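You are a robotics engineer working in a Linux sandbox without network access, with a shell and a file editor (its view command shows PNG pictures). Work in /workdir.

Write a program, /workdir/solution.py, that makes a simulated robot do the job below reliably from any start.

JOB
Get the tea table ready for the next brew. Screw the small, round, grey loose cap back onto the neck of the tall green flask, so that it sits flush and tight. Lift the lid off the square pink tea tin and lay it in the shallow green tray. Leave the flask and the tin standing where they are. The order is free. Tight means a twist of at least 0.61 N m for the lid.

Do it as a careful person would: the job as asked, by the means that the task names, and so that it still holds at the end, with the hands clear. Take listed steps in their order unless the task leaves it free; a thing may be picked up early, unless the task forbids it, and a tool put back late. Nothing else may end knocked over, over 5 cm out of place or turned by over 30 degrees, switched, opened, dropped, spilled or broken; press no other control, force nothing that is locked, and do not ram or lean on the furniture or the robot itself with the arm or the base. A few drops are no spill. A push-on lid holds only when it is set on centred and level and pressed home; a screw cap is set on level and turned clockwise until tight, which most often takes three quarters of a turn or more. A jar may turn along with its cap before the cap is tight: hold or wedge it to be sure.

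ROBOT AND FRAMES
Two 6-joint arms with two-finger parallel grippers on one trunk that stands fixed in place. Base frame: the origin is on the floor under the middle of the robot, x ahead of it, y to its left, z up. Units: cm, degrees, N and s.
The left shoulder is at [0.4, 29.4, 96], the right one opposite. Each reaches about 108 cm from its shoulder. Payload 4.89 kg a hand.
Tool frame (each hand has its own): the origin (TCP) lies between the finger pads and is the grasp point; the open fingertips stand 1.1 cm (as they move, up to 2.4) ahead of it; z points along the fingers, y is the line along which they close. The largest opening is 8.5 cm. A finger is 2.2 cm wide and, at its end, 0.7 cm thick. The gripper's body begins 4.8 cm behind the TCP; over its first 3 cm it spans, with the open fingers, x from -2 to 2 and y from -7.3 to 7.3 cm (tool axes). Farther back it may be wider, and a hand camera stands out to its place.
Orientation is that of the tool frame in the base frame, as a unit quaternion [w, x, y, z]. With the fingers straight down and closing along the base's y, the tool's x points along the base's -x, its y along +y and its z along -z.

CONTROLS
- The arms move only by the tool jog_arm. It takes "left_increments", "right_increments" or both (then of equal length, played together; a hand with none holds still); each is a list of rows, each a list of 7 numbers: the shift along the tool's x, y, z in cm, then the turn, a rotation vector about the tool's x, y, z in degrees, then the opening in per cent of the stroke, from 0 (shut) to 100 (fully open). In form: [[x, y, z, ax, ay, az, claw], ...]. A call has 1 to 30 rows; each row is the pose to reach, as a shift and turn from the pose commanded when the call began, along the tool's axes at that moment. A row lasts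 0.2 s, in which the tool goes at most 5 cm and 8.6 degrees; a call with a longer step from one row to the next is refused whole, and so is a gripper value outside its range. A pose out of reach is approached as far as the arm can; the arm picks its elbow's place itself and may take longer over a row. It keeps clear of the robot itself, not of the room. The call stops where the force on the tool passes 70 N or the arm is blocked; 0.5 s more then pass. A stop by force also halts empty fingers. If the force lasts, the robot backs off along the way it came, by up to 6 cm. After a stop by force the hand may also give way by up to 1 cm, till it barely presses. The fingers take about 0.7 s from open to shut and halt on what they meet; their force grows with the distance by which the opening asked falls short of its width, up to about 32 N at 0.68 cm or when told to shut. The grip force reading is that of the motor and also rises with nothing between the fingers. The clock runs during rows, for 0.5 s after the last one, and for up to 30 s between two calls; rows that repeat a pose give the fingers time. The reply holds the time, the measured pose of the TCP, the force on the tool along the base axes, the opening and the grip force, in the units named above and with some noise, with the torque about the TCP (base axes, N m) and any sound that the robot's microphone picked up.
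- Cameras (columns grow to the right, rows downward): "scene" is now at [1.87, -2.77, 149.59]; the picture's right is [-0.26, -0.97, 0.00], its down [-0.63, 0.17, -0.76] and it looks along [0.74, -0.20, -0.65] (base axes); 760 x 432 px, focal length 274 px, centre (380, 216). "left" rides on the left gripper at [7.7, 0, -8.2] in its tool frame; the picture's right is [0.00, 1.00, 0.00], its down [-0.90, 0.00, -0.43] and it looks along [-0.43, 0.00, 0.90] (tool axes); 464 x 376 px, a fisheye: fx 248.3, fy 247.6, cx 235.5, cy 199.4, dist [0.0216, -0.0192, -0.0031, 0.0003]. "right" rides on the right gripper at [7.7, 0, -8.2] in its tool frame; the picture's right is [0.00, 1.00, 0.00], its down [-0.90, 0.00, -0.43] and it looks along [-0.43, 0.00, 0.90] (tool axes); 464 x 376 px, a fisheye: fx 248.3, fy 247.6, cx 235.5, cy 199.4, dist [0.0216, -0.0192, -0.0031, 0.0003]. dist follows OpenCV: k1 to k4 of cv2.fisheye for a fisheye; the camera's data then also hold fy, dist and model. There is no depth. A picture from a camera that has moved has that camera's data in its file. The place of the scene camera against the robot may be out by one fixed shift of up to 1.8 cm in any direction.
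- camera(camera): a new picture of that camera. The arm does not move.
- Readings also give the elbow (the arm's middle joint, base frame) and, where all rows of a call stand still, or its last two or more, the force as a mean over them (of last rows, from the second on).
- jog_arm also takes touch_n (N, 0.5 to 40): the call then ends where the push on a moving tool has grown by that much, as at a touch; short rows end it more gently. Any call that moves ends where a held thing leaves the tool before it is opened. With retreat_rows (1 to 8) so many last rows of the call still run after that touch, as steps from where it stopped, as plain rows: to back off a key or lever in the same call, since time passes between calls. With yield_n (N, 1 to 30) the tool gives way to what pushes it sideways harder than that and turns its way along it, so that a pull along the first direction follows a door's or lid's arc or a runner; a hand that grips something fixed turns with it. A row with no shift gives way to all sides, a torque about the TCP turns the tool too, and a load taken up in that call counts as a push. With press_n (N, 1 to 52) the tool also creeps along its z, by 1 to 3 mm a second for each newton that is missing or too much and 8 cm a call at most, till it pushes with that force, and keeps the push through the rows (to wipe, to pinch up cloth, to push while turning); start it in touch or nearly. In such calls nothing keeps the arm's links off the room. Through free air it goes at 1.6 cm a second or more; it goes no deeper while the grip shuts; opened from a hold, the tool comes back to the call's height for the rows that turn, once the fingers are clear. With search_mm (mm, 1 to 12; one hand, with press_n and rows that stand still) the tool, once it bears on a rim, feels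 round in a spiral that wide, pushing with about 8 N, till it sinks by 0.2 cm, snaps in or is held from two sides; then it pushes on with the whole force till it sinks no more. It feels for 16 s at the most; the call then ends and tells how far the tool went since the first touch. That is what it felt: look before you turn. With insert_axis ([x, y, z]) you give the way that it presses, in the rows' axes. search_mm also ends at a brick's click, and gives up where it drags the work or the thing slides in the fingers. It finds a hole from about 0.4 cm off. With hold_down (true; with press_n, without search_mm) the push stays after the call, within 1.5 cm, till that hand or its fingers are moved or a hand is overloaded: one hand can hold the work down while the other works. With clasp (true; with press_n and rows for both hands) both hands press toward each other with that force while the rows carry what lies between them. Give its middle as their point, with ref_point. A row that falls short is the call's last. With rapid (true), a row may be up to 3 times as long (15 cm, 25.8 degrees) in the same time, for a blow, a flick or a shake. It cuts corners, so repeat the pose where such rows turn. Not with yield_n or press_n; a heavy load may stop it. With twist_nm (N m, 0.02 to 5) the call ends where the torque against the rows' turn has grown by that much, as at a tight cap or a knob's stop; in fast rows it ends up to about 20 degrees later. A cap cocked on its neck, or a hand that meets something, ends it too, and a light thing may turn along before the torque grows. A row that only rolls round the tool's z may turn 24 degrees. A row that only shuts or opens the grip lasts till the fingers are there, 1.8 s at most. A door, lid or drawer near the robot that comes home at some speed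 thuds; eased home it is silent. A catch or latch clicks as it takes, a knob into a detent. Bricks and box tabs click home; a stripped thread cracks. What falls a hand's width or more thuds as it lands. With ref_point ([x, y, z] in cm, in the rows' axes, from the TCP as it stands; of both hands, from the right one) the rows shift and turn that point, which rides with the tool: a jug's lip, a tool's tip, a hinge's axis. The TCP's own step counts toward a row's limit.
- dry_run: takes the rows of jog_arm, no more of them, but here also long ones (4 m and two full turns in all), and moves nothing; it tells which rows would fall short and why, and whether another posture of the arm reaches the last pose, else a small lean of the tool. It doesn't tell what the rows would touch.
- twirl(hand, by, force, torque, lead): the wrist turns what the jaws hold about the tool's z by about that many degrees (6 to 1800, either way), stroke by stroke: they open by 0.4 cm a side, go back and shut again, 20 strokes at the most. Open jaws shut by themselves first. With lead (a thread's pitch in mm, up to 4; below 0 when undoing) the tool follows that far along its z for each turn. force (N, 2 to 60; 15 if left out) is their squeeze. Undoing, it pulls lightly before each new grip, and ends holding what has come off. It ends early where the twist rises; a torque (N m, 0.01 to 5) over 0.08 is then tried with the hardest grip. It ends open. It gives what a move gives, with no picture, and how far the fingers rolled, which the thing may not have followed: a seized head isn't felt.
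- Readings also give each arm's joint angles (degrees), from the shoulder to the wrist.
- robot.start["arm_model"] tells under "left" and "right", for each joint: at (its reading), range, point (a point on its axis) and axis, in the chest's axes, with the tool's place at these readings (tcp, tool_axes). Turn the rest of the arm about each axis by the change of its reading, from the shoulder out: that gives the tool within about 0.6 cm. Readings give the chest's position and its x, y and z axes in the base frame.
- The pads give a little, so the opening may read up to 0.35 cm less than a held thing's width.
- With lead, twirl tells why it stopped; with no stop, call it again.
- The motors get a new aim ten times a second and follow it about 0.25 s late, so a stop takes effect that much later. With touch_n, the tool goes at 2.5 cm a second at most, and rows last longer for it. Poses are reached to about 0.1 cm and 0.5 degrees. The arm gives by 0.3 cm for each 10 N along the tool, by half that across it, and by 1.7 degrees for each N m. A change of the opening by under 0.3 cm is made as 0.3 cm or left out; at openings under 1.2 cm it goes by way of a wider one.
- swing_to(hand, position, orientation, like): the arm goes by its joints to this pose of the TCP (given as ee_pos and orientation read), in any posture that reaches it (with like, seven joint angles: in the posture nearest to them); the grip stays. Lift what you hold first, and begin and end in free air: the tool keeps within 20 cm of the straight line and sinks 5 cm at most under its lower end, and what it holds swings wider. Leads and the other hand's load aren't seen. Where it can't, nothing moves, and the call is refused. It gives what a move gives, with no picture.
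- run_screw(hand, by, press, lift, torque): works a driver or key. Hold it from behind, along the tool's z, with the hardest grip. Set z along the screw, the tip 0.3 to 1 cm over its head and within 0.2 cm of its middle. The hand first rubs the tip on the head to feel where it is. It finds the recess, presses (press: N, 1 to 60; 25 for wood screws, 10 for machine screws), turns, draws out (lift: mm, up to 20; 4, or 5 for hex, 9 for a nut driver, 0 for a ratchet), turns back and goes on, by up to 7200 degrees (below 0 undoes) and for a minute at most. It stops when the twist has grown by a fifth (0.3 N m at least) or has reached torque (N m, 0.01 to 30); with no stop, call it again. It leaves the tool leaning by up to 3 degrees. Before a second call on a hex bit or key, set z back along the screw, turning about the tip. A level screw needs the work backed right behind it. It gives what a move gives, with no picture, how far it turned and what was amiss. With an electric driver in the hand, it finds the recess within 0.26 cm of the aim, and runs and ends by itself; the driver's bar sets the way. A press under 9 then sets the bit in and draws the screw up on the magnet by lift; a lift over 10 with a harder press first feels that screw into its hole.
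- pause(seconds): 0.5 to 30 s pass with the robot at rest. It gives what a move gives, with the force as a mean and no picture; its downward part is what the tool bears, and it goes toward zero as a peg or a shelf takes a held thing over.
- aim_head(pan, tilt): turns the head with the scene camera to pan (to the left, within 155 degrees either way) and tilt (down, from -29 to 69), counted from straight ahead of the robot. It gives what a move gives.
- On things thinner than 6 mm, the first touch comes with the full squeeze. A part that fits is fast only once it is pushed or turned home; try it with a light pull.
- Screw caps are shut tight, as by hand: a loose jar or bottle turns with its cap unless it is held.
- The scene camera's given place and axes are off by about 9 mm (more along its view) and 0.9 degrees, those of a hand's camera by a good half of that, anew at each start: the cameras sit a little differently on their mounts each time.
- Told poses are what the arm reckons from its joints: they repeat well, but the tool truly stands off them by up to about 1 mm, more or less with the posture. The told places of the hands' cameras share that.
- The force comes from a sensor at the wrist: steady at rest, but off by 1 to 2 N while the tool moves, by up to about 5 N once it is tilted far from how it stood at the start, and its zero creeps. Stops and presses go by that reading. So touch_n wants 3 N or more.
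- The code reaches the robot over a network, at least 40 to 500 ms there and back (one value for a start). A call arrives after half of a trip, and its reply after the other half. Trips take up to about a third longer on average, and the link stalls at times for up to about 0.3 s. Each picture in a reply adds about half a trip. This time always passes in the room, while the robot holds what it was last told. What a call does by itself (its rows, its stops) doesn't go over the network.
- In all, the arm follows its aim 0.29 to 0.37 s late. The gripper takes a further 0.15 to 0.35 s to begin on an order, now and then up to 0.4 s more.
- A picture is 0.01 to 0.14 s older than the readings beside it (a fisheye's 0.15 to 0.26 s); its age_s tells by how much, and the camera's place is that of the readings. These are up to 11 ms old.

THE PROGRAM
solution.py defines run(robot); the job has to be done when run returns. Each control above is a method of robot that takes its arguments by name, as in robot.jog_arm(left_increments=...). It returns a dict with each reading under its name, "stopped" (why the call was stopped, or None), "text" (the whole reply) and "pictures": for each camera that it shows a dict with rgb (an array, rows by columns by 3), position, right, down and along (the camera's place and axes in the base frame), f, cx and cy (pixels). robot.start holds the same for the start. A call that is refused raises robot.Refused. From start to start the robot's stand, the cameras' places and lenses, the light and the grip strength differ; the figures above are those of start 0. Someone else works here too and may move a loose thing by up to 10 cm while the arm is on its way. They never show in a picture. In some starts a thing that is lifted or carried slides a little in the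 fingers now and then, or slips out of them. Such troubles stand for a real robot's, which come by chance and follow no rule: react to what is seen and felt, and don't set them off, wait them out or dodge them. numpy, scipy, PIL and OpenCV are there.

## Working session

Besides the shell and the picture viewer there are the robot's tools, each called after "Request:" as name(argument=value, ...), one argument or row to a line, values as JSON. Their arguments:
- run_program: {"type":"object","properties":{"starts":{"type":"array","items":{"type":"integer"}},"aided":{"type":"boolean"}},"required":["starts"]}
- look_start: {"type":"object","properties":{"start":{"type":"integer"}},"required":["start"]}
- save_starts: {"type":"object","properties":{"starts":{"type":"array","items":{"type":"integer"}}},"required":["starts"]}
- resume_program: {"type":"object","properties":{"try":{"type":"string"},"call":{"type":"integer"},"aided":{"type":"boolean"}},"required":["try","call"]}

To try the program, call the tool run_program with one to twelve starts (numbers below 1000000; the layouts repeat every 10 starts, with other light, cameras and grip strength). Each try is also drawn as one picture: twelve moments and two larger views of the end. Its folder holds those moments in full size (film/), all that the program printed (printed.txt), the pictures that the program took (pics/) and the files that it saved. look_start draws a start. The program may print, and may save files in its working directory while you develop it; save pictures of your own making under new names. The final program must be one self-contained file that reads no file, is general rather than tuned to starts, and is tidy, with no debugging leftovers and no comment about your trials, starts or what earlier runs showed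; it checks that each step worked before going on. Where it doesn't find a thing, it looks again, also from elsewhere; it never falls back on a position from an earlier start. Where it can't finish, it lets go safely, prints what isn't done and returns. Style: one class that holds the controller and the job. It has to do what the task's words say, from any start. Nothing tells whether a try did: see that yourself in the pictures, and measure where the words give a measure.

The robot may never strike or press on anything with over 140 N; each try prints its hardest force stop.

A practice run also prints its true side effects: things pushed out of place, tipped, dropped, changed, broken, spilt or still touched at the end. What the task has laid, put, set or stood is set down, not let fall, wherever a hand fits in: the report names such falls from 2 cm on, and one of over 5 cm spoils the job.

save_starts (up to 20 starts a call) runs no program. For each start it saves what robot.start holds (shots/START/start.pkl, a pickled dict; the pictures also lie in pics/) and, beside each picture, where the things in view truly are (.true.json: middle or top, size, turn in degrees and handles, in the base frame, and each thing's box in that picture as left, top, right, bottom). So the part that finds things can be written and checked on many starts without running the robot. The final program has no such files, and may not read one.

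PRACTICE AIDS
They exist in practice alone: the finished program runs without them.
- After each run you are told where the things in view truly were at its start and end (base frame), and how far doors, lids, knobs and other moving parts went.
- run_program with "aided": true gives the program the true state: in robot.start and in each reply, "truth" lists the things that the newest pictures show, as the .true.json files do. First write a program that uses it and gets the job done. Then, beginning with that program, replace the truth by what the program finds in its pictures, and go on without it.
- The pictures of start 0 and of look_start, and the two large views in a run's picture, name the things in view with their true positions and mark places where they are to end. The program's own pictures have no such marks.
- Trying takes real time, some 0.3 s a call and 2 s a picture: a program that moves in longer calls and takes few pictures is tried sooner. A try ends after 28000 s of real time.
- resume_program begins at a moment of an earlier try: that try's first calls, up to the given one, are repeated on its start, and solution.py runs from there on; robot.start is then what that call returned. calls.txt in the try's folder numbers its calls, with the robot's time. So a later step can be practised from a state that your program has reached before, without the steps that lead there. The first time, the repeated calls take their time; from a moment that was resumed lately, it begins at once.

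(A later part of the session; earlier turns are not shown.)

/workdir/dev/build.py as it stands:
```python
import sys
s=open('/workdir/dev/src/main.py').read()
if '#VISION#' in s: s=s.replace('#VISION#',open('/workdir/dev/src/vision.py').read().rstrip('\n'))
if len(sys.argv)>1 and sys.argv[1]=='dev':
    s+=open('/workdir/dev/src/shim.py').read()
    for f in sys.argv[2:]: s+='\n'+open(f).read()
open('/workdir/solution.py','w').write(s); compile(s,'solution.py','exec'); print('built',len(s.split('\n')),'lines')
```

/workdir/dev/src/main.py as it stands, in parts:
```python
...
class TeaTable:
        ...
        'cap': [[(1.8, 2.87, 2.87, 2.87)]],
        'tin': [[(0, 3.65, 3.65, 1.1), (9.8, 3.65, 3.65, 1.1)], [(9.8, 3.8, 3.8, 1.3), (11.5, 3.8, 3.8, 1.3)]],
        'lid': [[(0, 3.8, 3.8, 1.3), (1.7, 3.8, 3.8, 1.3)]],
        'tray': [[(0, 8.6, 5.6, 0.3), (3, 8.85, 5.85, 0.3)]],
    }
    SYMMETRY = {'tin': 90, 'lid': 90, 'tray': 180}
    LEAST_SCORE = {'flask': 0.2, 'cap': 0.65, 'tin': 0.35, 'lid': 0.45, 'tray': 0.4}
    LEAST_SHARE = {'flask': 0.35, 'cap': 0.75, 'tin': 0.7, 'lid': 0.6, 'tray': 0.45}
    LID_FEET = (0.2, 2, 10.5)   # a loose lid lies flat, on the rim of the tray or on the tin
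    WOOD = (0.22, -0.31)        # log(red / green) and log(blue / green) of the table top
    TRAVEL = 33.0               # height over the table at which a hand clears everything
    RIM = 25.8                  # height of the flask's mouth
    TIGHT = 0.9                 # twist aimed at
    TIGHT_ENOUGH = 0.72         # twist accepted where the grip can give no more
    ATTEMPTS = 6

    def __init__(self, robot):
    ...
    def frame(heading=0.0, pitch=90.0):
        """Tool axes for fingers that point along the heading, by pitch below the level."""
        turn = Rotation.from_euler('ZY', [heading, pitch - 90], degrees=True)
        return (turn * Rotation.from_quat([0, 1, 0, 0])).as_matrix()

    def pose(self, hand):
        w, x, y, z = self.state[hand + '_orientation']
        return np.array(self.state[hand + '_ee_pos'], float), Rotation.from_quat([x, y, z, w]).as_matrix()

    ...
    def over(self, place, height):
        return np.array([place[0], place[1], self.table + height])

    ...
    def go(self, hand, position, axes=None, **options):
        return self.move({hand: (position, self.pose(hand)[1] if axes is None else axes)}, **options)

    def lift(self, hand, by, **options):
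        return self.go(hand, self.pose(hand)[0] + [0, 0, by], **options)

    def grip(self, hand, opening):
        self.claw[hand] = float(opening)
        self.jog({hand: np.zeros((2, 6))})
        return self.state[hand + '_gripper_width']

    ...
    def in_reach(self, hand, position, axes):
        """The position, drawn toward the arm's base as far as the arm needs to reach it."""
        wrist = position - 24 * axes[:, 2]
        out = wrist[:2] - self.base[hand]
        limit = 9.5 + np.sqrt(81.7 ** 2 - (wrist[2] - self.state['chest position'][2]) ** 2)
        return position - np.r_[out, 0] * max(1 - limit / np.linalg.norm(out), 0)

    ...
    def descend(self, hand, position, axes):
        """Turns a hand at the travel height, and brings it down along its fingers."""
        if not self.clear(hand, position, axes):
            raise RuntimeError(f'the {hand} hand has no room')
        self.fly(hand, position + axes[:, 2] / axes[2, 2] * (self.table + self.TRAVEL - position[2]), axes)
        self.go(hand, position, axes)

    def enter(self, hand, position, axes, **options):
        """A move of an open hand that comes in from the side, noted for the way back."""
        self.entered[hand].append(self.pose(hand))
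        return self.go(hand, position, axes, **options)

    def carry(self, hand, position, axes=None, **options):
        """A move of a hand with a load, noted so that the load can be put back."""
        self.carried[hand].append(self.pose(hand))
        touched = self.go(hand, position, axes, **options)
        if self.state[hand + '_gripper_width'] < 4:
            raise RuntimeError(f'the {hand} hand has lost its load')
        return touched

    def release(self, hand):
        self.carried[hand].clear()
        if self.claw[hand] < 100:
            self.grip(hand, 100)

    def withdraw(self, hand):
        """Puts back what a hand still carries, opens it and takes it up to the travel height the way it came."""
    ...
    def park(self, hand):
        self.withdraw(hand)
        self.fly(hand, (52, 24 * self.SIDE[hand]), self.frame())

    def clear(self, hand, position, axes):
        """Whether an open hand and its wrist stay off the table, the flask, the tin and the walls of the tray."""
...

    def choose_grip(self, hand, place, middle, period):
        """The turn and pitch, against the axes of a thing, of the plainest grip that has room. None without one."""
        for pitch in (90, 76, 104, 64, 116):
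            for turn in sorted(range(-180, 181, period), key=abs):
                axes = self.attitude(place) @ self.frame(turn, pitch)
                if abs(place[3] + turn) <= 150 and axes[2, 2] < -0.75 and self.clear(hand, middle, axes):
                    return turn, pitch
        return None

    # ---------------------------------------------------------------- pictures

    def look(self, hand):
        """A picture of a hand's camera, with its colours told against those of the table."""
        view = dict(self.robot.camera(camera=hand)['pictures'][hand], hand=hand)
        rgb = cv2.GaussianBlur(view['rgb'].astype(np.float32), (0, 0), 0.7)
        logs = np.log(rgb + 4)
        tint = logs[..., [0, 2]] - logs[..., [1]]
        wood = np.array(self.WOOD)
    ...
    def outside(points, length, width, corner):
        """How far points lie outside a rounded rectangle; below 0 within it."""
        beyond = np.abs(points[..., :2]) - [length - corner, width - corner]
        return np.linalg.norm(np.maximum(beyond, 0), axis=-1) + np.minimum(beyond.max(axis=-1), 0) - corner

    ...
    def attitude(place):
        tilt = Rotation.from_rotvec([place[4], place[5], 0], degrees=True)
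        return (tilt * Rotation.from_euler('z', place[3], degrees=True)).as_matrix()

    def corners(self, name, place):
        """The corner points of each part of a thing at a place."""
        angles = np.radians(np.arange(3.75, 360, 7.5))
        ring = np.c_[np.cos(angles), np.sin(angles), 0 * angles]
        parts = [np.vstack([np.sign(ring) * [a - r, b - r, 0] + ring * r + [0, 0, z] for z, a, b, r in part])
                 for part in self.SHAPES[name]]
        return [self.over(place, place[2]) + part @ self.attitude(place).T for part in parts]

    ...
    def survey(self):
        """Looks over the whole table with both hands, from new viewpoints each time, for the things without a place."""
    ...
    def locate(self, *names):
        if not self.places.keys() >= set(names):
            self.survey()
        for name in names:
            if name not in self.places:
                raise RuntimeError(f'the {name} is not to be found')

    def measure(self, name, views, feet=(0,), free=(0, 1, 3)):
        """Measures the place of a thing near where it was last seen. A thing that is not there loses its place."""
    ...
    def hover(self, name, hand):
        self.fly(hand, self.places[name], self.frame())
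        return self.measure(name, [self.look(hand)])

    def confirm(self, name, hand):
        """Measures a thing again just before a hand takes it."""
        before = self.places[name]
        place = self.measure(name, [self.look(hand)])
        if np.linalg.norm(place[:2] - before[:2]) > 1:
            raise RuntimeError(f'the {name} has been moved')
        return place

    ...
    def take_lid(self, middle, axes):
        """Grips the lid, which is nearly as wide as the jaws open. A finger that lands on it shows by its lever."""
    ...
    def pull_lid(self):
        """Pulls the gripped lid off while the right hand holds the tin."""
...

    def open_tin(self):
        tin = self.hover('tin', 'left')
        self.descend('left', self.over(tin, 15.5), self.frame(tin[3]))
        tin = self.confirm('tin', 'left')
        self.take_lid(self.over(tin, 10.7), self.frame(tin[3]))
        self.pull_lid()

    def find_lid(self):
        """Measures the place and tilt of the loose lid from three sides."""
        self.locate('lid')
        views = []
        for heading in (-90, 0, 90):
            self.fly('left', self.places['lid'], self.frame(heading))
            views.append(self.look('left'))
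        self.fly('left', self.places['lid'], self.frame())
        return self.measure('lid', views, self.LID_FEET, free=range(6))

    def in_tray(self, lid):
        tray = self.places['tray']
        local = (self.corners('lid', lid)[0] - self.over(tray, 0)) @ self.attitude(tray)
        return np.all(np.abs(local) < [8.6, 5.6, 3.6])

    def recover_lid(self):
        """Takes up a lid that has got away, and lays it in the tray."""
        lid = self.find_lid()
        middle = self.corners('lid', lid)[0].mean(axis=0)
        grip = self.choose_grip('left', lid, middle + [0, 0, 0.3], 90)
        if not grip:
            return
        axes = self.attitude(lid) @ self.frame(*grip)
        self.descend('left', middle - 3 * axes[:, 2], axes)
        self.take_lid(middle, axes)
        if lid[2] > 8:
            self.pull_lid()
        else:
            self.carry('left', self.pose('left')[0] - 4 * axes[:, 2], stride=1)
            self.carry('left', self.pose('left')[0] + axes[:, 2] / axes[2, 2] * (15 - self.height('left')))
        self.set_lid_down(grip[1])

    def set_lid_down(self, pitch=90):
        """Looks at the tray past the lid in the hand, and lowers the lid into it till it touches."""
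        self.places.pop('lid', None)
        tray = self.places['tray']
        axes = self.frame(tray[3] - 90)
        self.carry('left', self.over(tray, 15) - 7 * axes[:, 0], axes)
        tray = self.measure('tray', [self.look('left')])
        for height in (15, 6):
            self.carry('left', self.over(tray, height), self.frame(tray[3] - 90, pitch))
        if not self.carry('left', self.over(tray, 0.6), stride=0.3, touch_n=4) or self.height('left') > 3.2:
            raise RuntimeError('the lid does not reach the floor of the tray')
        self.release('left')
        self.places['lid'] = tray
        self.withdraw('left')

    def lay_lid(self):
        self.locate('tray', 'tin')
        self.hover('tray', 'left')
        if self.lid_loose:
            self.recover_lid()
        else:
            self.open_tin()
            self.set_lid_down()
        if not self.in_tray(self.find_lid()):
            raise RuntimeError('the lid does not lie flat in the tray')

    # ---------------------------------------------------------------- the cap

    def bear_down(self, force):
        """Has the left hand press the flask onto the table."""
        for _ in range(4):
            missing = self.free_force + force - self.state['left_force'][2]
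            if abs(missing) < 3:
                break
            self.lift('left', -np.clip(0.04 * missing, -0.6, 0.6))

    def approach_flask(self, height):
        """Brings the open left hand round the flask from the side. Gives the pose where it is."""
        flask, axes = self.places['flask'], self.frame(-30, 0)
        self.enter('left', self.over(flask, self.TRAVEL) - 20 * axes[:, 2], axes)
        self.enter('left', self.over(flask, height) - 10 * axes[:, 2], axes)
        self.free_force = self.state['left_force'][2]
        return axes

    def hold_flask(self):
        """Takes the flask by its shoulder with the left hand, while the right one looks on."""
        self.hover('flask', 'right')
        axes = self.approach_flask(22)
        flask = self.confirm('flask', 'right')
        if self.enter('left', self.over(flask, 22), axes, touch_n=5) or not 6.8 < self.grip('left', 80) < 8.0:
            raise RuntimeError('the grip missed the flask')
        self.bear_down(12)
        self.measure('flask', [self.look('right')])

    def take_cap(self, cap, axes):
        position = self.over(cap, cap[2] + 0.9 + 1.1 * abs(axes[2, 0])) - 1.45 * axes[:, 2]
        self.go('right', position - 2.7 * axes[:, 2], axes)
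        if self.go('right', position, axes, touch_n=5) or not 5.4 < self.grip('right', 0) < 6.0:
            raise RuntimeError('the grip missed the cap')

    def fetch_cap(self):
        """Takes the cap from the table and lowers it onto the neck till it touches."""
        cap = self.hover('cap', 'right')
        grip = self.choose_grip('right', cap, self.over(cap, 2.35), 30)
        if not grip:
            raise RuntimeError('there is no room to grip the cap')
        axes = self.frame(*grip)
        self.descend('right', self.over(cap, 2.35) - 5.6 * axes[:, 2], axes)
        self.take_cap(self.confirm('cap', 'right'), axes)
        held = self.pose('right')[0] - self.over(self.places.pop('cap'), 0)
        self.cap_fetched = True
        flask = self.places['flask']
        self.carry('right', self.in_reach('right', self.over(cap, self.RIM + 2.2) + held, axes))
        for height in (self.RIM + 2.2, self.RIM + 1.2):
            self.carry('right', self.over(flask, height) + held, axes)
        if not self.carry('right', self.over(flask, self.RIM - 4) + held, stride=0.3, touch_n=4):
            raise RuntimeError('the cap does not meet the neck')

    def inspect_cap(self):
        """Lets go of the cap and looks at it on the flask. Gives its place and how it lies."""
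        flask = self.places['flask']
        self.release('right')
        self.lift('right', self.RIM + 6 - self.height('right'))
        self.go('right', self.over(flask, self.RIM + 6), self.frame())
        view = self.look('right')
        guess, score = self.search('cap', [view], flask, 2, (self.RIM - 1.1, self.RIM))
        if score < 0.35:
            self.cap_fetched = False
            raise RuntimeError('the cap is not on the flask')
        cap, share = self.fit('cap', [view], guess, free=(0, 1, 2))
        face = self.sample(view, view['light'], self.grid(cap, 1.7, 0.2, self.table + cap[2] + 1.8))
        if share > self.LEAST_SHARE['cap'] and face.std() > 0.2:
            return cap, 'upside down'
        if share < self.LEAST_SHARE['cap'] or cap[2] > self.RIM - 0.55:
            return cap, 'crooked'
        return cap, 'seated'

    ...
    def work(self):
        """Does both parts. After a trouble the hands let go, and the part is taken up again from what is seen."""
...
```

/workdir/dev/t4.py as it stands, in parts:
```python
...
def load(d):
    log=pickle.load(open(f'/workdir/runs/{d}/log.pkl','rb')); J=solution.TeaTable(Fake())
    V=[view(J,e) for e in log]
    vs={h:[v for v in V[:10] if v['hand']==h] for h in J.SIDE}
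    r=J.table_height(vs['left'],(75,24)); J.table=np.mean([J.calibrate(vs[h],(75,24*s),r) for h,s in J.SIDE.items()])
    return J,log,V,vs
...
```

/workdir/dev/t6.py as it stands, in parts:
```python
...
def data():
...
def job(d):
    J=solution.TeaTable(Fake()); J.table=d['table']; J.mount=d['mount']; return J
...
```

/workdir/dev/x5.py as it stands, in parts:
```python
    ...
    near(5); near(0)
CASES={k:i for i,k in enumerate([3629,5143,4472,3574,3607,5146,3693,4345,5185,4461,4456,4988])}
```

View /workdir/m.png

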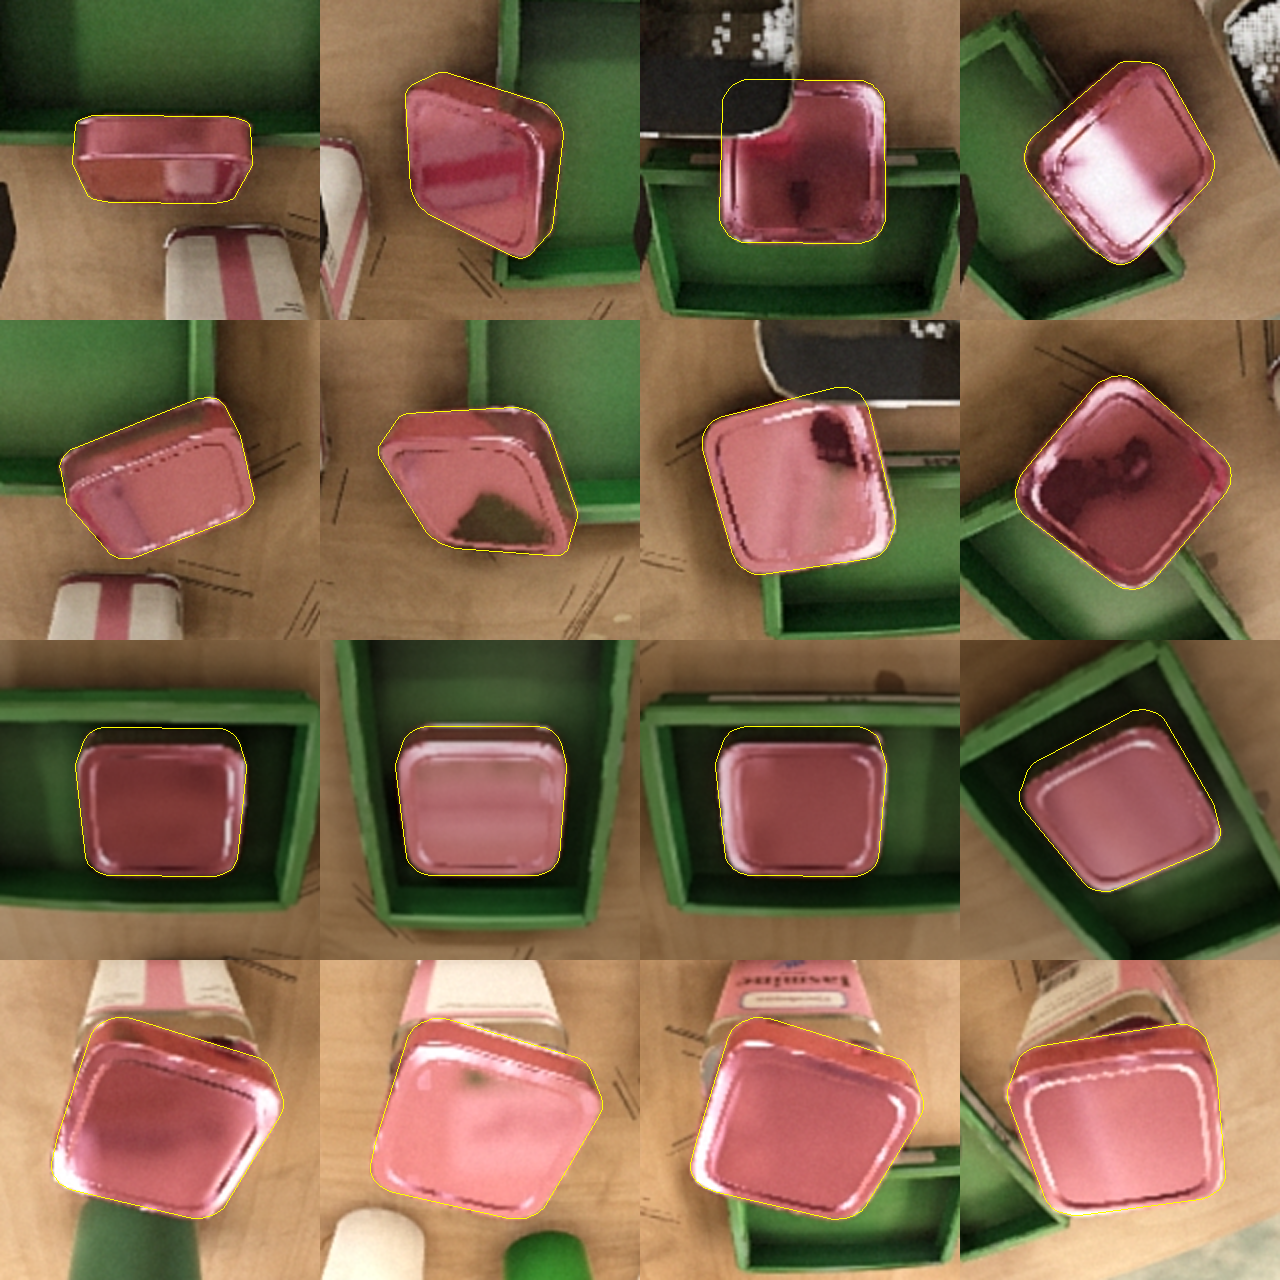

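```bash
cd /workdir && python - <<'EOF'
s=open('dev/src/main.py').read()
def rep(a,b,cnt=1):
    global s
    assert s.count(a)==cnt,(a,s.count(a))
    s=s.replace(a,b)
def between(a,b,new):
    global s
    i=s.index(a); j=s.index(b,i)
    s=s[:i]+new+s[j:]
between("    def find_lid(self):","    def in_tray(self, lid):",'''    def find_lid(self):
        """Measures the place and tilt of the loose lid from three sides, from as near as there is room."""
        self.locate('lid')
        lid = self.places['lid']
        spot = self.over(lid, max(14, lid[2] + 8))
        while not all(self.clear('left', spot, self.frame(heading)) for heading in range(-90, 91, 30)):
            spot[2] += 2
        self.descend('left', spot, self.frame(-90))
        views = [self.look('left')]
        for heading in (0, 90):
            self.go('left', spot, self.frame(heading))
            views.append(self.look('left'))
        self.go('left', spot, self.frame())
        self.withdraw('left')
        return self.measure('lid', views, self.LID_FEET, free=range(6))

''')
between("    def recover_lid(self):","    def set_lid_down(self",'''    def recover_lid(self, lid):
        """Takes up a lid that has got away, and lays it in the tray."""
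        middle = self.corners('lid', lid)[0].mean(axis=0)
        turn, pitch = self.choose_grip('left', lid, middle + [0, 0, 0.3], 90)
        axes = self.attitude(lid) @ self.frame(turn, pitch)
        self.descend('left', middle - 3 * axes[:, 2], axes)
        self.take_lid(middle, axes)
        if lid[2] > 8:
            self.pull_lid()
        else:
            self.carry('left', self.pose('left')[0] - 4 * axes[:, 2], stride=1)
            self.carry('left', self.pose('left')[0] + axes[:, 2] / axes[2, 2] * (15 - self.height('left')))
        self.set_lid_down(pitch)

''')
between("    def lay_lid(self):","    # ---------------------------------------------------------------- the cap",'''    def lay_lid(self):
        self.locate('tray', 'tin')
        self.hover('tray', 'left')
        if not self.lid_loose:
            self.open_tin()
            self.set_lid_down()
        else:
            self.hover('tin', 'left') if False else None
            lid = self.find_lid()
            if self.in_tray(lid):
                return
            self.recover_lid(lid)
        if not self.in_tray(self.find_lid()):
            raise RuntimeError('the lid does not lie flat in the tray')

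''')
rep("            self.hover('tin', 'left') if False else None\n","")
rep('''        """The turn and pitch, against the axes of a thing, of the plainest grip that has room. None without one."""''','''        """The turn and pitch, against the axes of a thing, of the plainest grip that has room."""''')
rep("""                    return turn, pitch
        return None
""","""                    return turn, pitch
        raise RuntimeError(f'the {hand} hand has no room for its grip')
""")
rep("""        grip = self.choose_grip('right', cap, self.over(cap, 2.35), 30)
        if not grip:
            raise RuntimeError('there is no room to grip the cap')
        axes = self.frame(*grip)
""","""        axes = self.frame(*self.choose_grip('right', cap, self.over(cap, 2.35), 30))
""")
between("    def approach_flask(self, height):","    def take_cap(self",'''    def approach_flask(self, height):
        """Brings the open left hand up to the flask from the side. Gives its axes."""
        flask, axes = self.places['flask'], self.frame(-30, 0)
        self.enter('left', self.over(flask, self.TRAVEL) - 20 * axes[:, 2], axes)
        self.enter('left', self.over(flask, height) - 13 * axes[:, 2], axes)
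        self.free_force = self.state['left_force'][2]
        return axes

    def hold_flask(self):
        """Takes the flask by its shoulder with the left hand, while the right one keeps it in sight."""
        self.hover('flask', 'right')
        axes = self.approach_flask(22)
        for gap in (9, 5.5, 0):
            flask = self.confirm('flask', 'right')
            if self.enter('left', self.over(flask, 22) - gap * axes[:, 2], axes, touch_n=5):
                raise RuntimeError('the hand has met the flask')
        if not 6.8 < self.grip('left', 80) < 8.0:
            raise RuntimeError('the grip missed the flask')
        self.bear_down(12)
        self.confirm('flask', 'right')

''')
rep("""        self.go('right', position - 2.7 * axes[:, 2], axes)
""","""        self.go('right', position - 2.2 * axes[:, 2], axes)
""")
rep("""        self.carry('right', self.in_reach('right', self.over(cap, self.RIM + 2.2) + held, axes))
        for height in (self.RIM + 2.2, self.RIM + 1.2):
            self.carry('right', self.over(flask, height) + held, axes)
""","""        for place in (cap, flask):
            self.carry('right', self.in_reach('right', self.over(place, self.RIM + 2.2) + held, axes))
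        self.carry('right', self.over(flask, self.RIM + 1.2) + held, axes)
""")
rep("""        self.lift('right', self.RIM + 6 - self.height('right'))
        self.go('right', self.over(flask, self.RIM + 6), self.frame())
""","""        spot = self.in_reach('right', self.over(flask, self.RIM + 6), self.frame())
        self.lift('right', self.RIM + 3.5 - self.height('right'))
        self.go('right', spot)
        self.go('right', spot, self.frame())
""")
open('dev/src/main.py','w').write(s)
EOF
python dev/build.py dev; cd dev; cat > t7.py <<'EOF'
from t6 import *
for d in data():
    J=job(d); log=pickle.load(open(f"/workdir/runs/021_start{d['k']}/log.pkl",'rb'))
    F=np.array([t for t in log[0]['truth'] if t['name']=='tea flask'][0]['centre'][:2])
    J.places={n:np.r_[F+o,0,0,0,0] for n,o in dict(flask=[0,0],tin=[2,20],tray=[-2,37],lid=[0,0]).items()}
    J.places['lid'][:2]=d['t']['centre'][:2]
    lid=J.measure('lid',d['W'][5:],J.LID_FEET,range(6)); m=J.corners('lid',lid)[0].mean(0)
    try: g=J.choose_grip('left',lid,m+[0,0,.3],90)
    except RuntimeError as e: g=e
    print(d['k'],lid,m-d['t']['centre'],round(np.hypot(*lid[4:])-d['t']['tilt'],1),J.in_tray(lid),g)
EOF
python t7.py
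```

```text
built 789 lines
0 [73.09 15.93  2.25 -0.42 37.16 -1.06] [-0.03  0.22 -0.23] 0.2 False the left hand has no room for its grip
1 [ 67.47  23.11   2.36  16.08 -26.72  -0.12] [ 0.07 -0.11 -0.05] 0.7 False (0, 90)
2 [ 79.55  21.83   1.97  17.49  19.93  15.78] [-0.13 -0.06 -0.03] -0.6 False (90, 90)
3 [ 66.18  17.01   2.08  44.19  21.86 -14.37] [ 0.08  0.09  0.04] 0.2 False (0, 90)
4 [69.79 26.78  0.57 -0.50 -2.62  0.37] [-0.00 -0.08  0.02] 2.6 True (-90, 90)
5 [ 63.44  26.42   2.28   0.50  -0.73 -32.54] [ 0.18 -0.17 -0.06] -0.5 False (0, 90)
6 [75.55 14.84  2.30  0.07 28.77 -0.79] [-0.06  0.03  0.27] -1.2 False (-90, 64)
7 [ 54.93  15.21   0.12 -20.13   0.66  -0.72] [ 0.02  0.10  0.07] 1.0 False (0, 90)
8 [ 76.60   9.78  11.50 -19.64   0.23  -0.53] [-0.11 -0.12  0.09] 0.6 False (0, 90)
9 [80.15 23.11  3.21 29.58  0.81 -6.45] [ 0.05  0.00  0.05] -0.5 False (0, 90)
10 [69.92 26.27  2.56 -7.13 30.82  0.57] [ 0.03  0.13 -0.05] 1.8 False (0, 90)
11 [68.22 20.86  2.52  0.08 39.18 -0.94] [ 0.01 -0.08 -0.15] 0.2 False the left hand has no room for its grip
```

```bash
cd /workdir && sed -i "s/for pitch in (90, 76, 104, 64, 116):/for pitch in (90, 76, 104, 64, 52):/" dev/src/main.py && python dev/build.py dev && cd dev && python t7.py | cut -c1-3,70- ; cd ..; sed -i "/^    s.fly('left',P,s.frame())/,/near(5); near(0)/d" dev/x5.py; python - <<'EOF'
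s=open('/workdir/dev/x5.py').read()
s=s.replace("CASES={k:","""    s.places.pop('lid',None); s.park('left')
    s.screw_cap=lambda:None
    s.work()
CASES={k:""")
open('/workdir/dev/x6.py','w').write(s); print(s)
EOF
python dev/build.py dev dev/x6.py
```

```text
built 789 lines
0 [ the left hand has no room for its grip
1 [ False (0, 90)
2 [6 False (90, 90)
3 [ False (0, 90)
4 [(-90, 90)
5 [5 False (0, 90)
6 [e (-90, 64)
7 [ False (0, 90)
8 [ False (0, 90)
9 [e (0, 90)
10 e (0, 90)
11 e the left hand has no room for its grip
def experiment(s):
    import os,re
    np.set_printoptions(suppress=True)
    s.survey(); s.hover('tray','left'); s.open_tin(); s.park('right')
    k=int(round(s.robot.start['left_ee_pos'][0]*100))
    k=CASES.get(k,k)
    tray=s.places['tray']; tin=s.places['tin']
    rng=np.random.default_rng(k)
    spots=[(0,-6.8,-90),(0,-4,-75),(6.5,-4,-90),(-5,-6,-50),(2,-0.3,-90),(-9.5,0,-90),(3,-8.8,-80),(-13,-12,-20),(4,-17,-20),(7,1,-60),(-3,4.2,-100),(0,-5.4,-90)]
    dx,dy,hd=spots[k%len(spots)]
    P=tray[:2]+[dx,dy]
    s.go('left',s.over(P,15),s.frame(hd)); s.go('left',s.over(P,1),stride=.5,touch_n=3); s.lift('left',1); s.release('left'); s.withdraw('left')
    s.places.pop('lid',None); s.park('left')
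    s.screw_cap=lambda:None
    s.work()
CASES={k:i for i,k in enumerate([3629,5143,4472,3574,3607,5146,3693,4345,5185,4461,4456,4988])}

built 806 lines
```

```bash
cd /workdir/dev && cat > t8.py <<'EOF'
from t6 import *
D=data()
for d in (D[0],D[11]):
    J=job(d); log=pickle.load(open(f"/workdir/runs/021_start{d['k']}/log.pkl",'rb'))
    F=np.array([t for t in log[0]['truth'] if t['name']=='tea flask'][0]['centre'][:2])
    J.places={n:np.r_[F+o,0,0,0,0] for n,o in dict(flask=[0,0],tin=[2,20],tray=[-2,37],lid=[0,0]).items()}
    J.places['lid'][:2]=d['t']['centre'][:2]
    lid=J.measure('lid',d['W'][5:],J.LID_FEET,range(6)); m=J.corners('lid',lid)[0].mean(0)+[0,0,.3]
    print(m,J.places['tray'])
    for pitch in (90,64,52):
        axes=J.attitude(lid)@J.frame(-90,pitch); balls=m+J.BALLS[:8,:3]@axes.T
        for name in ('tin','tray'):
            local=(balls-J.over(J.places[name],0)); top,*plan=np.max(J.SHAPES[name][-1],axis=0); a=J.outside(local,*plan)
            a=np.abs(a+.35)-.35 if name=='tray' else a
            print(pitch,name,np.hypot(np.maximum(a,0),np.maximum(local[:,2]-top,0))-J.BALLS[:8,3])
EOF
python t8.py
```

```text
[ 73.07  15.42  83.27] [ 73.00  22.00   0.00   0.00   0.00   0.00]
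90 tin [ 6.67  5.56  3.15  0.25  5.57 -4.17  0.79  4.41]
90 tray [  0.30   0.89   2.14   4.53  10.00   7.25  13.13  18.12]
64 tin [ 6.80  5.43  4.38  2.84 10.13 -0.34  4.65  8.96]
64 tray [-0.02  1.03  1.91  4.28  9.37  7.03 12.88 17.87]
52 tin [  6.81   5.41   5.00   4.15  12.05   1.79   6.71  10.77]
52 tray [-0.16  1.06  1.78  4.13  7.48  6.90 12.73 17.73]
[ 68.21  20.32  83.45] [ 68.00  27.00   0.00   0.00   0.00   0.00]
90 tin [ 6.60  5.51  3.01  0.02  5.26 -4.35  0.66  4.20]
90 tray [  0.59   0.94   2.38   4.78  10.28   7.51  13.40  18.39]
64 tin [ 6.74  5.37  4.22  2.57  9.77 -0.65  4.53  8.93]
64 tray [  0.28   1.13   2.20   4.58   9.63   7.33  13.17  18.16]
52 tin [  6.75   5.35   4.84   3.87  11.68   1.45   6.49  10.64]
52 tray [  0.14   1.19   2.08   4.43   8.14   7.19  13.02  18.01]
```

```bash
cd /workdir && python - <<'EOF'
s=open('dev/src/main.py').read()
def rep(a,b,cnt=1):
    global s
    assert s.count(a)==cnt,(a,s.count(a))
    s=s.replace(a,b)
def between(a,b,new):
    global s
    i=s.index(a); j=s.index(b,i)
    s=s[:i]+new+s[j:]
between("    def choose_grip(self","    # ---------------------------------------------------------------- pictures",'''    def choose_grip(self, hand, place, middle, period, shifts=(0,)):
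        """The plainest grip that has room: turn and pitch against a thing's axes, and shift from its middle."""
        turns = [turn for turn in sorted(range(-180, 181, period), key=abs) if abs(place[3] + turn) <= 150]
        for pitch, shift, turn in itertools.product((90, 76, 104, 64, 52), shifts, turns):
            square, axes = (self.attitude(place) @ self.frame(turn, angle) for angle in (90, pitch))
            if axes[2, 2] < -0.75 and self.clear(hand, middle + shift * square[:, 0], axes):
                return turn, pitch, shift
        raise RuntimeError(f'the {hand} hand has no room for its grip')

''')
rep("""        turn, pitch = self.choose_grip('left', lid, middle + [0, 0, 0.3], 90)
        axes = self.attitude(lid) @ self.frame(turn, pitch)
""","""        turn, pitch, shift = self.choose_grip('left', lid, middle, 90, (0, -1.3, 1.3))
        middle += shift * self.attitude(lid) @ self.frame(turn)[:, 0]
        axes = self.attitude(lid) @ self.frame(turn, pitch)
""")
rep("self.set_lid_down(pitch)","self.set_lid_down(pitch, shift)")
between("    def set_lid_down(self","    def lay_lid(self):",'''    def set_lid_down(self, pitch=90, shift=0):
        """Looks at the tray past the lid in the hand, and lowers the lid into it till it touches."""
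        self.places.pop('lid', None)
        tray = self.places['tray']
        axes = self.frame(tray[3] - 90)
        self.carry('left', self.over(tray, 15) - 7 * axes[:, 0], axes)
        tray = self.measure('tray', [self.look('left')])
        spot = self.over(tray, 0) + shift * axes[:, 0]
        for height in (15, 6):
            self.carry('left', self.over(spot, height), self.frame(tray[3] - 90, pitch))
        if not self.carry('left', self.over(spot, 0.6), stride=0.3, touch_n=4) or self.height('left') > 3.5:
            raise RuntimeError('the lid does not reach the floor of the tray')
        self.release('left')
        self.places['lid'] = tray
        self.lift('left', 8)
        self.withdraw('left')

''')
rep("""        axes = self.frame(*self.choose_grip('right', cap, self.over(cap, 2.35), 30))
""","""        turn, pitch, _ = self.choose_grip('right', cap, self.over(cap, 2.35), 30)
        axes = self.frame(turn, pitch)
""")
rep("        self.lift('left', 8)\n","")
open('dev/src/main.py','w').write(s)
EOF
python dev/build.py dev dev/x6.py; cd dev; sed -i "s/m+\[0,0,.3\],90)/m,90,(0,-1.3,1.3))/" t7.py; python t7.py | cut -c1-3,70-
```

```text
built 809 lines
0 [ (-90, 64, 1.3)
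1 [ False (0, 90, 0)
2 [6 False (90, 90, 0)
3 [ False (0, 90, 0)
4 [(-90, 90, 0)
5 [5 False (0, 90, 0)
6 [e (-90, 64, 0)
7 [ False (0, 90, 0)
8 [ False (0, 90, 0)
9 [e (0, 90, 0)
10 e (0, 90, 0)
11 e (-90, 64, 1.3)
```

Request:
run_program(
  starts=[0,1,2,5,6,7,8,9,11],
  aided=true,
)

```text
start 0: the program ran to its end; ended at 171 s after 103 calls; force stops 0; side effects: none; picture: runs/022_start0/film.png
truly, at the start (base frame, cm): tea flask middle [75.0, -15.0, 92.9], turned 0.0 degrees; tea tin middle [77.0, 5.0, 85.6], turned 0.0 degrees
truly, at the end (base frame, cm): tea flask middle [75.0, -15.0, 92.9], turned 0.0 degrees; tea tin middle [77.0, 5.2, 85.6], turned -1.0 degrees; lid middle [73.3, 21.7, 81.3], turned -90.0 degrees; kit tray middle [73.2, 22.0, 81.5], turned 0.0 degrees; lid middle [80.0, -30.0, 80.9], turned 0.0 degrees
truly, parts that move: kettle lid turns from 0 (shut) to 82 (open) degrees: -0 at the start, -0 to -0 on the way, -0 at the end; kettle switch turns from 0 (shut) to 14 (open) degrees: 0 at the start, 0 to 0 on the way, 0 at the end; first aid drawer slides from 0 (shut) to 312 (open) mm: 0 at the start, 0 to 0 on the way, 0 at the end; tea drawer slides from 0 (shut) to 312 (open) mm: 0 at the start, 0 to 0 on the way, 0 at the end
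The lid lies in the tray and the cap is tight.

start 1: the program ran to its end; ended at 210 s after 103 calls; force stops 0; side effects: none; picture: runs/022_start1/film.png
truly, at the start (base frame, cm): tea flask middle [70.0, -10.0, 92.9], turned 0.0 degrees; tea tin middle [72.0, 10.0, 85.6], turned 0.0 degrees; lid middle [72.0, 10.0, 90.7], turned 0.0 degrees; kit tray middle [68.0, 27.0, 81.5], turned 0.0 degrees
truly, at the end (base frame, cm): tea flask middle [70.0, -10.0, 92.9], turned 0.0 degrees; tea tin middle [72.0, 9.9, 85.6], turned 0.0 degrees; lid middle [68.1, 26.3, 81.3], turned -179.0 degrees; kit tray middle [68.1, 26.5, 81.5], turned 1.0 degrees; lid middle [75.0, -25.0, 80.9], turned 0.0 degrees
truly, parts that move: kettle lid turns from 0 (shut) to 82 (open) degrees: -0 at the start, -0 to -0 on the way, -0 at the end; kettle switch turns from 0 (shut) to 14 (open) degrees: 0 at the start, 0 to 0 on the way, 0 at the end; first aid drawer slides from 0 (shut) to 312 (open) mm: 0 at the start, 0 to 0 on the way, 0 at the end; tea drawer slides from 0 (shut) to 312 (open) mm: 0 at the start, 0 to 0 on the way, 0 at the end
The lid lies in the tray and the cap is tight.

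start 2: the program ran to its end; ended at 270 s after 147 calls; force stops 0; side effects: none; picture: runs/022_start2/film.png
truly, at the start (base frame, cm): tea flask middle [75.0, -10.0, 92.9], turned 0.0 degrees; tea tin middle [77.0, 10.0, 85.6], turned 0.0 degrees
truly, at the end (base frame, cm): tea flask middle [75.0, -10.0, 92.9], turned 0.0 degrees; tea tin middle [77.0, 10.0, 85.6], turned 0.0 degrees; kit tray middle [73.0, 27.0, 81.5], turned 0.0 degrees; lid middle [79.7, 21.3, 82.8], turned -73.0 degrees; lid middle [80.0, -25.0, 80.9], turned 0.0 degrees
truly, parts that move: kettle lid turns from 0 (shut) to 82 (open) degrees: -0 at the start, -0 to -0 on the way, -0 at the end; kettle switch turns from 0 (shut) to 14 (open) degrees: 0 at the start, 0 to 0 on the way, 0 at the end; first aid drawer slides from 0 (shut) to 312 (open) mm: 0 at the start, 0 to 0 on the way, 0 at the end; tea drawer slides from 0 (shut) to 312 (open) mm: 0 at the start, 0 to 0 on the way, 0 at the end
Trouble: the left hand has no room
Trouble: the left hand has no room
Trouble: the left hand has no room
Trouble: the left hand has no room
Trouble: the left hand has no room
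Trouble: the left hand has no room
Not done: laying the lid in the tray

start 5: the program ran to its end; ended at 194 s after 103 calls; force stops 0; side effects: none; picture: runs/022_start5/film.png
truly, at the start (base frame, cm): tea flask middle [75.0, -10.0, 92.9], turned 0.0 degrees; tea tin middle [77.0, 10.0, 85.6], turned 0.0 degrees; lid middle [77.0, 10.0, 90.7], turned 0.0 degrees
truly, at the end (base frame, cm): tea flask middle [75.0, -10.0, 92.9], turned 0.0 degrees; tea tin middle [77.0, 10.0, 85.6], turned 0.0 degrees; lid middle [73.4, 26.8, 81.3], turned -179.0 degrees; kit tray middle [73.4, 26.9, 81.5], turned 1.0 degrees; lid middle [80.0, -25.0, 80.9], turned 0.0 degrees
truly, parts that move: kettle lid turns from 0 (shut) to 82 (open) degrees: -0 at the start, -0 to -0 on the way, -0 at the end; kettle switch turns from 0 (shut) to 14 (open) degrees: 0 at the start, 0 to 0 on the way, 0 at the end; first aid drawer slides from 0 (shut) to 312 (open) mm: 0 at the start, 0 to 0 on the way, 0 at the end; tea drawer slides from 0 (shut) to 312 (open) mm: 0 at the start, 0 to 0 on the way, 0 at the end
The lid lies in the tray and the cap is tight.

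start 6: the program ran to its end; ended at 172 s after 103 calls; force stops 0; side effects: none; picture: runs/022_start6/film.png
truly, at the start (base frame, cm): tea flask middle [75.0, -15.0, 92.9], turned 0.0 degrees; tea tin middle [77.0, 5.0, 85.6], turned 0.0 degrees
truly, at the end (base frame, cm): tea flask middle [75.0, -15.0, 92.9], turned 0.0 degrees; tea tin middle [70.1, 0.3, 85.6], turned 0.0 degrees; lid middle [72.8, 22.1, 81.3], turned -91.0 degrees; kit tray middle [73.0, 22.0, 81.5], turned 0.0 degrees; lid middle [80.0, -30.0, 80.9], turned 0.0 degrees
truly, parts that move: kettle lid turns from 0 (shut) to 82 (open) degrees: -0 at the start, -0 to -0 on the way, -0 at the end; kettle switch turns from 0 (shut) to 14 (open) degrees: 0 at the start, 0 to 0 on the way, 0 at the end; first aid drawer slides from 0 (shut) to 312 (open) mm: 0 at the start, 0 to 0 on the way, 0 at the end; tea drawer slides from 0 (shut) to 312 (open) mm: 0 at the start, 0 to 0 on the way, 0 at the end
The lid lies in the tray and the cap is tight.

start 7: the program ran to its end; ended at 188 s after 103 calls; force stops 0; side effects: none; picture: runs/022_start7/film.png
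truly, at the start (base frame, cm): tea flask middle [70.0, -10.0, 92.9], turned 0.0 degrees; tea tin middle [72.0, 10.0, 85.6], turned 0.0 degrees; lid middle [75.0, -25.0, 80.9], turned 0.0 degrees
truly, at the end (base frame, cm): tea flask middle [70.0, -10.0, 92.9], turned 0.0 degrees; tea tin middle [72.1, 10.1, 85.6], turned 0.0 degrees; lid middle [68.0, 27.2, 81.3], turned -90.0 degrees; kit tray middle [68.0, 27.0, 81.5], turned 0.0 degrees; lid middle [75.0, -25.0, 80.9], turned 0.0 degrees
truly, parts that move: kettle lid turns from 0 (shut) to 82 (open) degrees: -0 at the start, -0 to -0 on the way, -0 at the end; kettle switch turns from 0 (shut) to 14 (open) degrees: 0 at the start, 0 to 0 on the way, 0 at the end; first aid drawer slides from 0 (shut) to 312 (open) mm: 0 at the start, 0 to 0 on the way, 0 at the end; tea drawer slides from 0 (shut) to 312 (open) mm: 0 at the start, 0 to 0 on the way, 0 at the end
The lid lies in the tray and the cap is tight.

start 8: the program ran to its end; ended at 186 s after 113 calls; force stops 0; side effects: none; picture: runs/022_start8/film.png
truly, at the start (base frame, cm): tea flask middle [75.0, -10.0, 92.9], turned 0.0 degrees; tea tin middle [77.0, 10.0, 85.6], turned 0.0 degrees; lid middle [77.0, 10.0, 90.7], turned 0.0 degrees
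truly, at the end (base frame, cm): tea flask middle [75.0, -10.0, 92.9], turned 0.0 degrees; tea tin middle [77.1, 9.9, 85.6], turned -1.0 degrees; lid middle [72.9, 26.8, 81.3], turned -90.0 degrees; kit tray middle [73.0, 27.0, 81.5], turned 0.0 degrees; lid middle [80.0, -25.0, 80.9], turned 0.0 degrees
truly, parts that move: kettle lid turns from 0 (shut) to 82 (open) degrees: -0 at the start, -0 to -0 on the way, -0 at the end; kettle switch turns from 0 (shut) to 14 (open) degrees: 0 at the start, 0 to 0 on the way, 0 at the end; first aid drawer slides from 0 (shut) to 312 (open) mm: 0 at the start, 0 to 0 on the way, 0 at the end; tea drawer slides from 0 (shut) to 312 (open) mm: 0 at the start, 0 to 0 on the way, 0 at the end
The lid lies in the tray and the cap is tight.

start 9: the program ran to its end; ended at 181 s after 103 calls; force stops 0; side effects: none; picture: runs/022_start9/film.png
truly, at the start (base frame, cm): tea flask middle [75.0, -15.0, 92.9], turned 0.0 degrees; tea tin middle [77.0, 5.0, 85.6], turned 0.0 degrees
truly, at the end (base frame, cm): tea flask middle [75.0, -15.0, 92.9], turned 0.0 degrees; tea tin middle [77.0, 5.1, 85.6], turned 0.0 degrees; lid middle [73.5, 22.1, 81.3], turned -90.0 degrees; kit tray middle [73.4, 22.1, 81.5], turned 0.0 degrees; lid middle [80.0, -30.0, 80.9], turned 0.0 degrees
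truly, parts that move: kettle lid turns from 0 (shut) to 82 (open) degrees: -0 at the start, -0 to -0 on the way, -0 at the end; kettle switch turns from 0 (shut) to 14 (open) degrees: 0 at the start, 0 to 0 on the way, 0 at the end; first aid drawer slides from 0 (shut) to 312 (open) mm: 0 at the start, 0 to 0 on the way, 0 at the end; tea drawer slides from 0 (shut) to 312 (open) mm: 0 at the start, 0 to 0 on the way, 0 at the end
The lid lies in the tray and the cap is tight.

start 11: the program ran to its end; ended at 186 s after 103 calls; force stops 0; side effects: none; picture: runs/022_start11/film.png
truly, at the start (base frame, cm): tea flask middle [70.0, -10.0, 92.9], turned 0.0 degrees; tea tin middle [72.0, 10.0, 85.6], turned 0.0 degrees; lid middle [72.0, 10.0, 90.7], turned 0.0 degrees
truly, at the end (base frame, cm): tea flask middle [70.0, -10.0, 92.9], turned 0.0 degrees; tea tin middle [72.0, 9.9, 85.6], turned 0.0 degrees; lid middle [68.3, 26.9, 81.3], turned -91.0 degrees; kit tray middle [68.2, 27.0, 81.5], turned 0.0 degrees; lid middle [75.0, -25.0, 80.9], turned 0.0 degrees
truly, parts that move: kettle lid turns from 0 (shut) to 82 (open) degrees: -0 at the start, -0 to -0 on the way, -0 at the end; kettle switch turns from 0 (shut) to 14 (open) degrees: 0 at the start, 0 to 0 on the way, 0 at the end; first aid drawer slides from 0 (shut) to 312 (open) mm: 0 at the start, 0 to 0 on the way, 0 at the end; tea drawer slides from 0 (shut) to 312 (open) mm: 0 at the start, 0 to 0 on the way, 0 at the end
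The lid lies in the tray and the cap is tight.
```

```bash
cd /workdir && python - <<'EOF'
s=open('dev/src/main.py').read()
def rep(a,b,cnt=1):
    global s
    assert s.count(a)==cnt,(a,s.count(a))
    s=s.replace(a,b)
def between(a,b,new):
    global s
    i=s.index(a); j=s.index(b,i)
    s=s[:i]+new+s[j:]
rep("""        if not self.clear(hand, position, axes):
            raise RuntimeError(f'the {hand} hand has no room')
""","")
between("    def choose_grip(self","    # ---------------------------------------------------------------- pictures",'''    def grip_pose(self, place, turn, pitch, shift):
        """The pose of a hand at the cap or the lid, turned and pitched against its axes and shifted from its middle."""
        attitude = self.attitude(place)
        offset = [0, 0, 0.9] + shift * self.frame(turn)[:, 0]
        return self.over(place, place[2]) + attitude @ offset, attitude @ self.frame(turn, pitch)

    def choose_grip(self, hand, place, period, shifts=(0,)):
        """The plainest turn, pitch and shift of a grip that has room all the way in."""
        turns = [turn for turn in sorted(range(-180, 181, period), key=abs) if abs(place[3] + turn) <= 150]
        for pitch, shift, turn in itertools.product((90, 76, 104, 64, 52), shifts, turns):
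            position, axes = self.grip_pose(place, turn, pitch, shift)
            if axes[2, 2] < -0.75 and all(self.clear(hand, position - k * axes[:, 2], axes) for k in range(0, 25, 3)):
                return turn, pitch, shift
        raise RuntimeError(f'the {hand} hand has no room for its grip')

''')
between("    def open_tin(self):","    def find_lid(self):","")
between("    def recover_lid(self, lid):","    def set_lid_down(self",'''    def move_lid(self, lid):
        """Takes the lid off the tin, or up from where it has fallen, and lays it in the tray."""
        grip = self.choose_grip('left', lid, 90, (0, -1.3, 1.3))
        position, axes = self.grip_pose(lid, *grip)
        self.descend('left', position - 4.8 * axes[:, 2], axes)
        if not self.lid_loose:
            position, axes = self.grip_pose(self.confirm('tin', 'left') + self.LID_ON_TIN, *grip)
        self.take_lid(position, axes)
        if lid[2] > 8:
            self.pull_lid()
        else:
            self.carry('left', self.pose('left')[0] - 4 * axes[:, 2], stride=1)
            self.carry('left', self.pose('left')[0] + axes[:, 2] / axes[2, 2] * (15 - self.height('left')))
        self.set_lid_down(*grip[1:])

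''')
rep("def set_lid_down(self, pitch=90, shift=0):","def set_lid_down(self, pitch, shift):")
between("    def lay_lid(self):","    # ---------------------------------------------------------------- the cap",'''    def lay_lid(self):
        self.locate('tray', 'tin')
        self.hover('tray', 'left')
        lid = self.find_lid() if self.lid_loose else self.hover('tin', 'left') + self.LID_ON_TIN
        if not self.in_tray(lid):
            self.move_lid(lid)
            if not self.in_tray(self.find_lid()):
                raise RuntimeError('the lid does not lie flat in the tray')

''')
rep("    LID_FEET = (0.2, 2, 10.5) ","    LID_ON_TIN = np.array([0, 0, 9.8, 0, 0, 0])\n    LID_FEET = (0.2, 2, 10.5) ")
rep("""        turn, pitch, _ = self.choose_grip('right', cap, self.over(cap, 2.35), 30)
        axes = self.frame(turn, pitch)
        self.descend('right', self.over(cap, 2.35) - 5.6 * axes[:, 2], axes)
""","""        position, axes = self.grip_pose(cap, *self.choose_grip('right', cap, 30))
        self.descend('right', position - 7 * axes[:, 2], axes)
""")
open('dev/src/main.py','w').write(s)
EOF
cat > dev/x7.py <<'EOF'
def experiment(s):
    np.set_printoptions(suppress=True)
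    k=CASES[int(round(s.robot.start['left_ee_pos'][0]*100))]
    s.survey()
    old=dict(s.places)
    f=s.hover('flask','right'); a=np.radians(ANG[k]); d=10*np.array([np.cos(a),np.sin(a)])
    print('flask moved by',d.round(1))
    s.go('right',s.over(f,29)); s.go('right',s.over(f,26.3)); s.grip('right',0); s.lift('right',0.8,stride=.4)
    try: s.go('right',s.over(f[:2]+d,27.1),stride=1)
    except RuntimeError as e: print(e)
    s.go('right',s.pose('right')[0]-[0,0,1.5],stride=.3,touch_n=3); s.release('right'); s.park('right')
    s.places=old
    if ANG[k] not in (80,100): s.lay_lid=lambda:None
    s.work()
ANG=[0,180,20,-45,-90,80,-70,-135,45,100,135,0]
CASES={k:i for i,k in enumerate([3629,5143,4472,3574,3607,5146,3693,4345,5185,4461,4456,4988])}
EOF
python dev/build.py dev dev/x7.py
```

```text
built 801 lines
```

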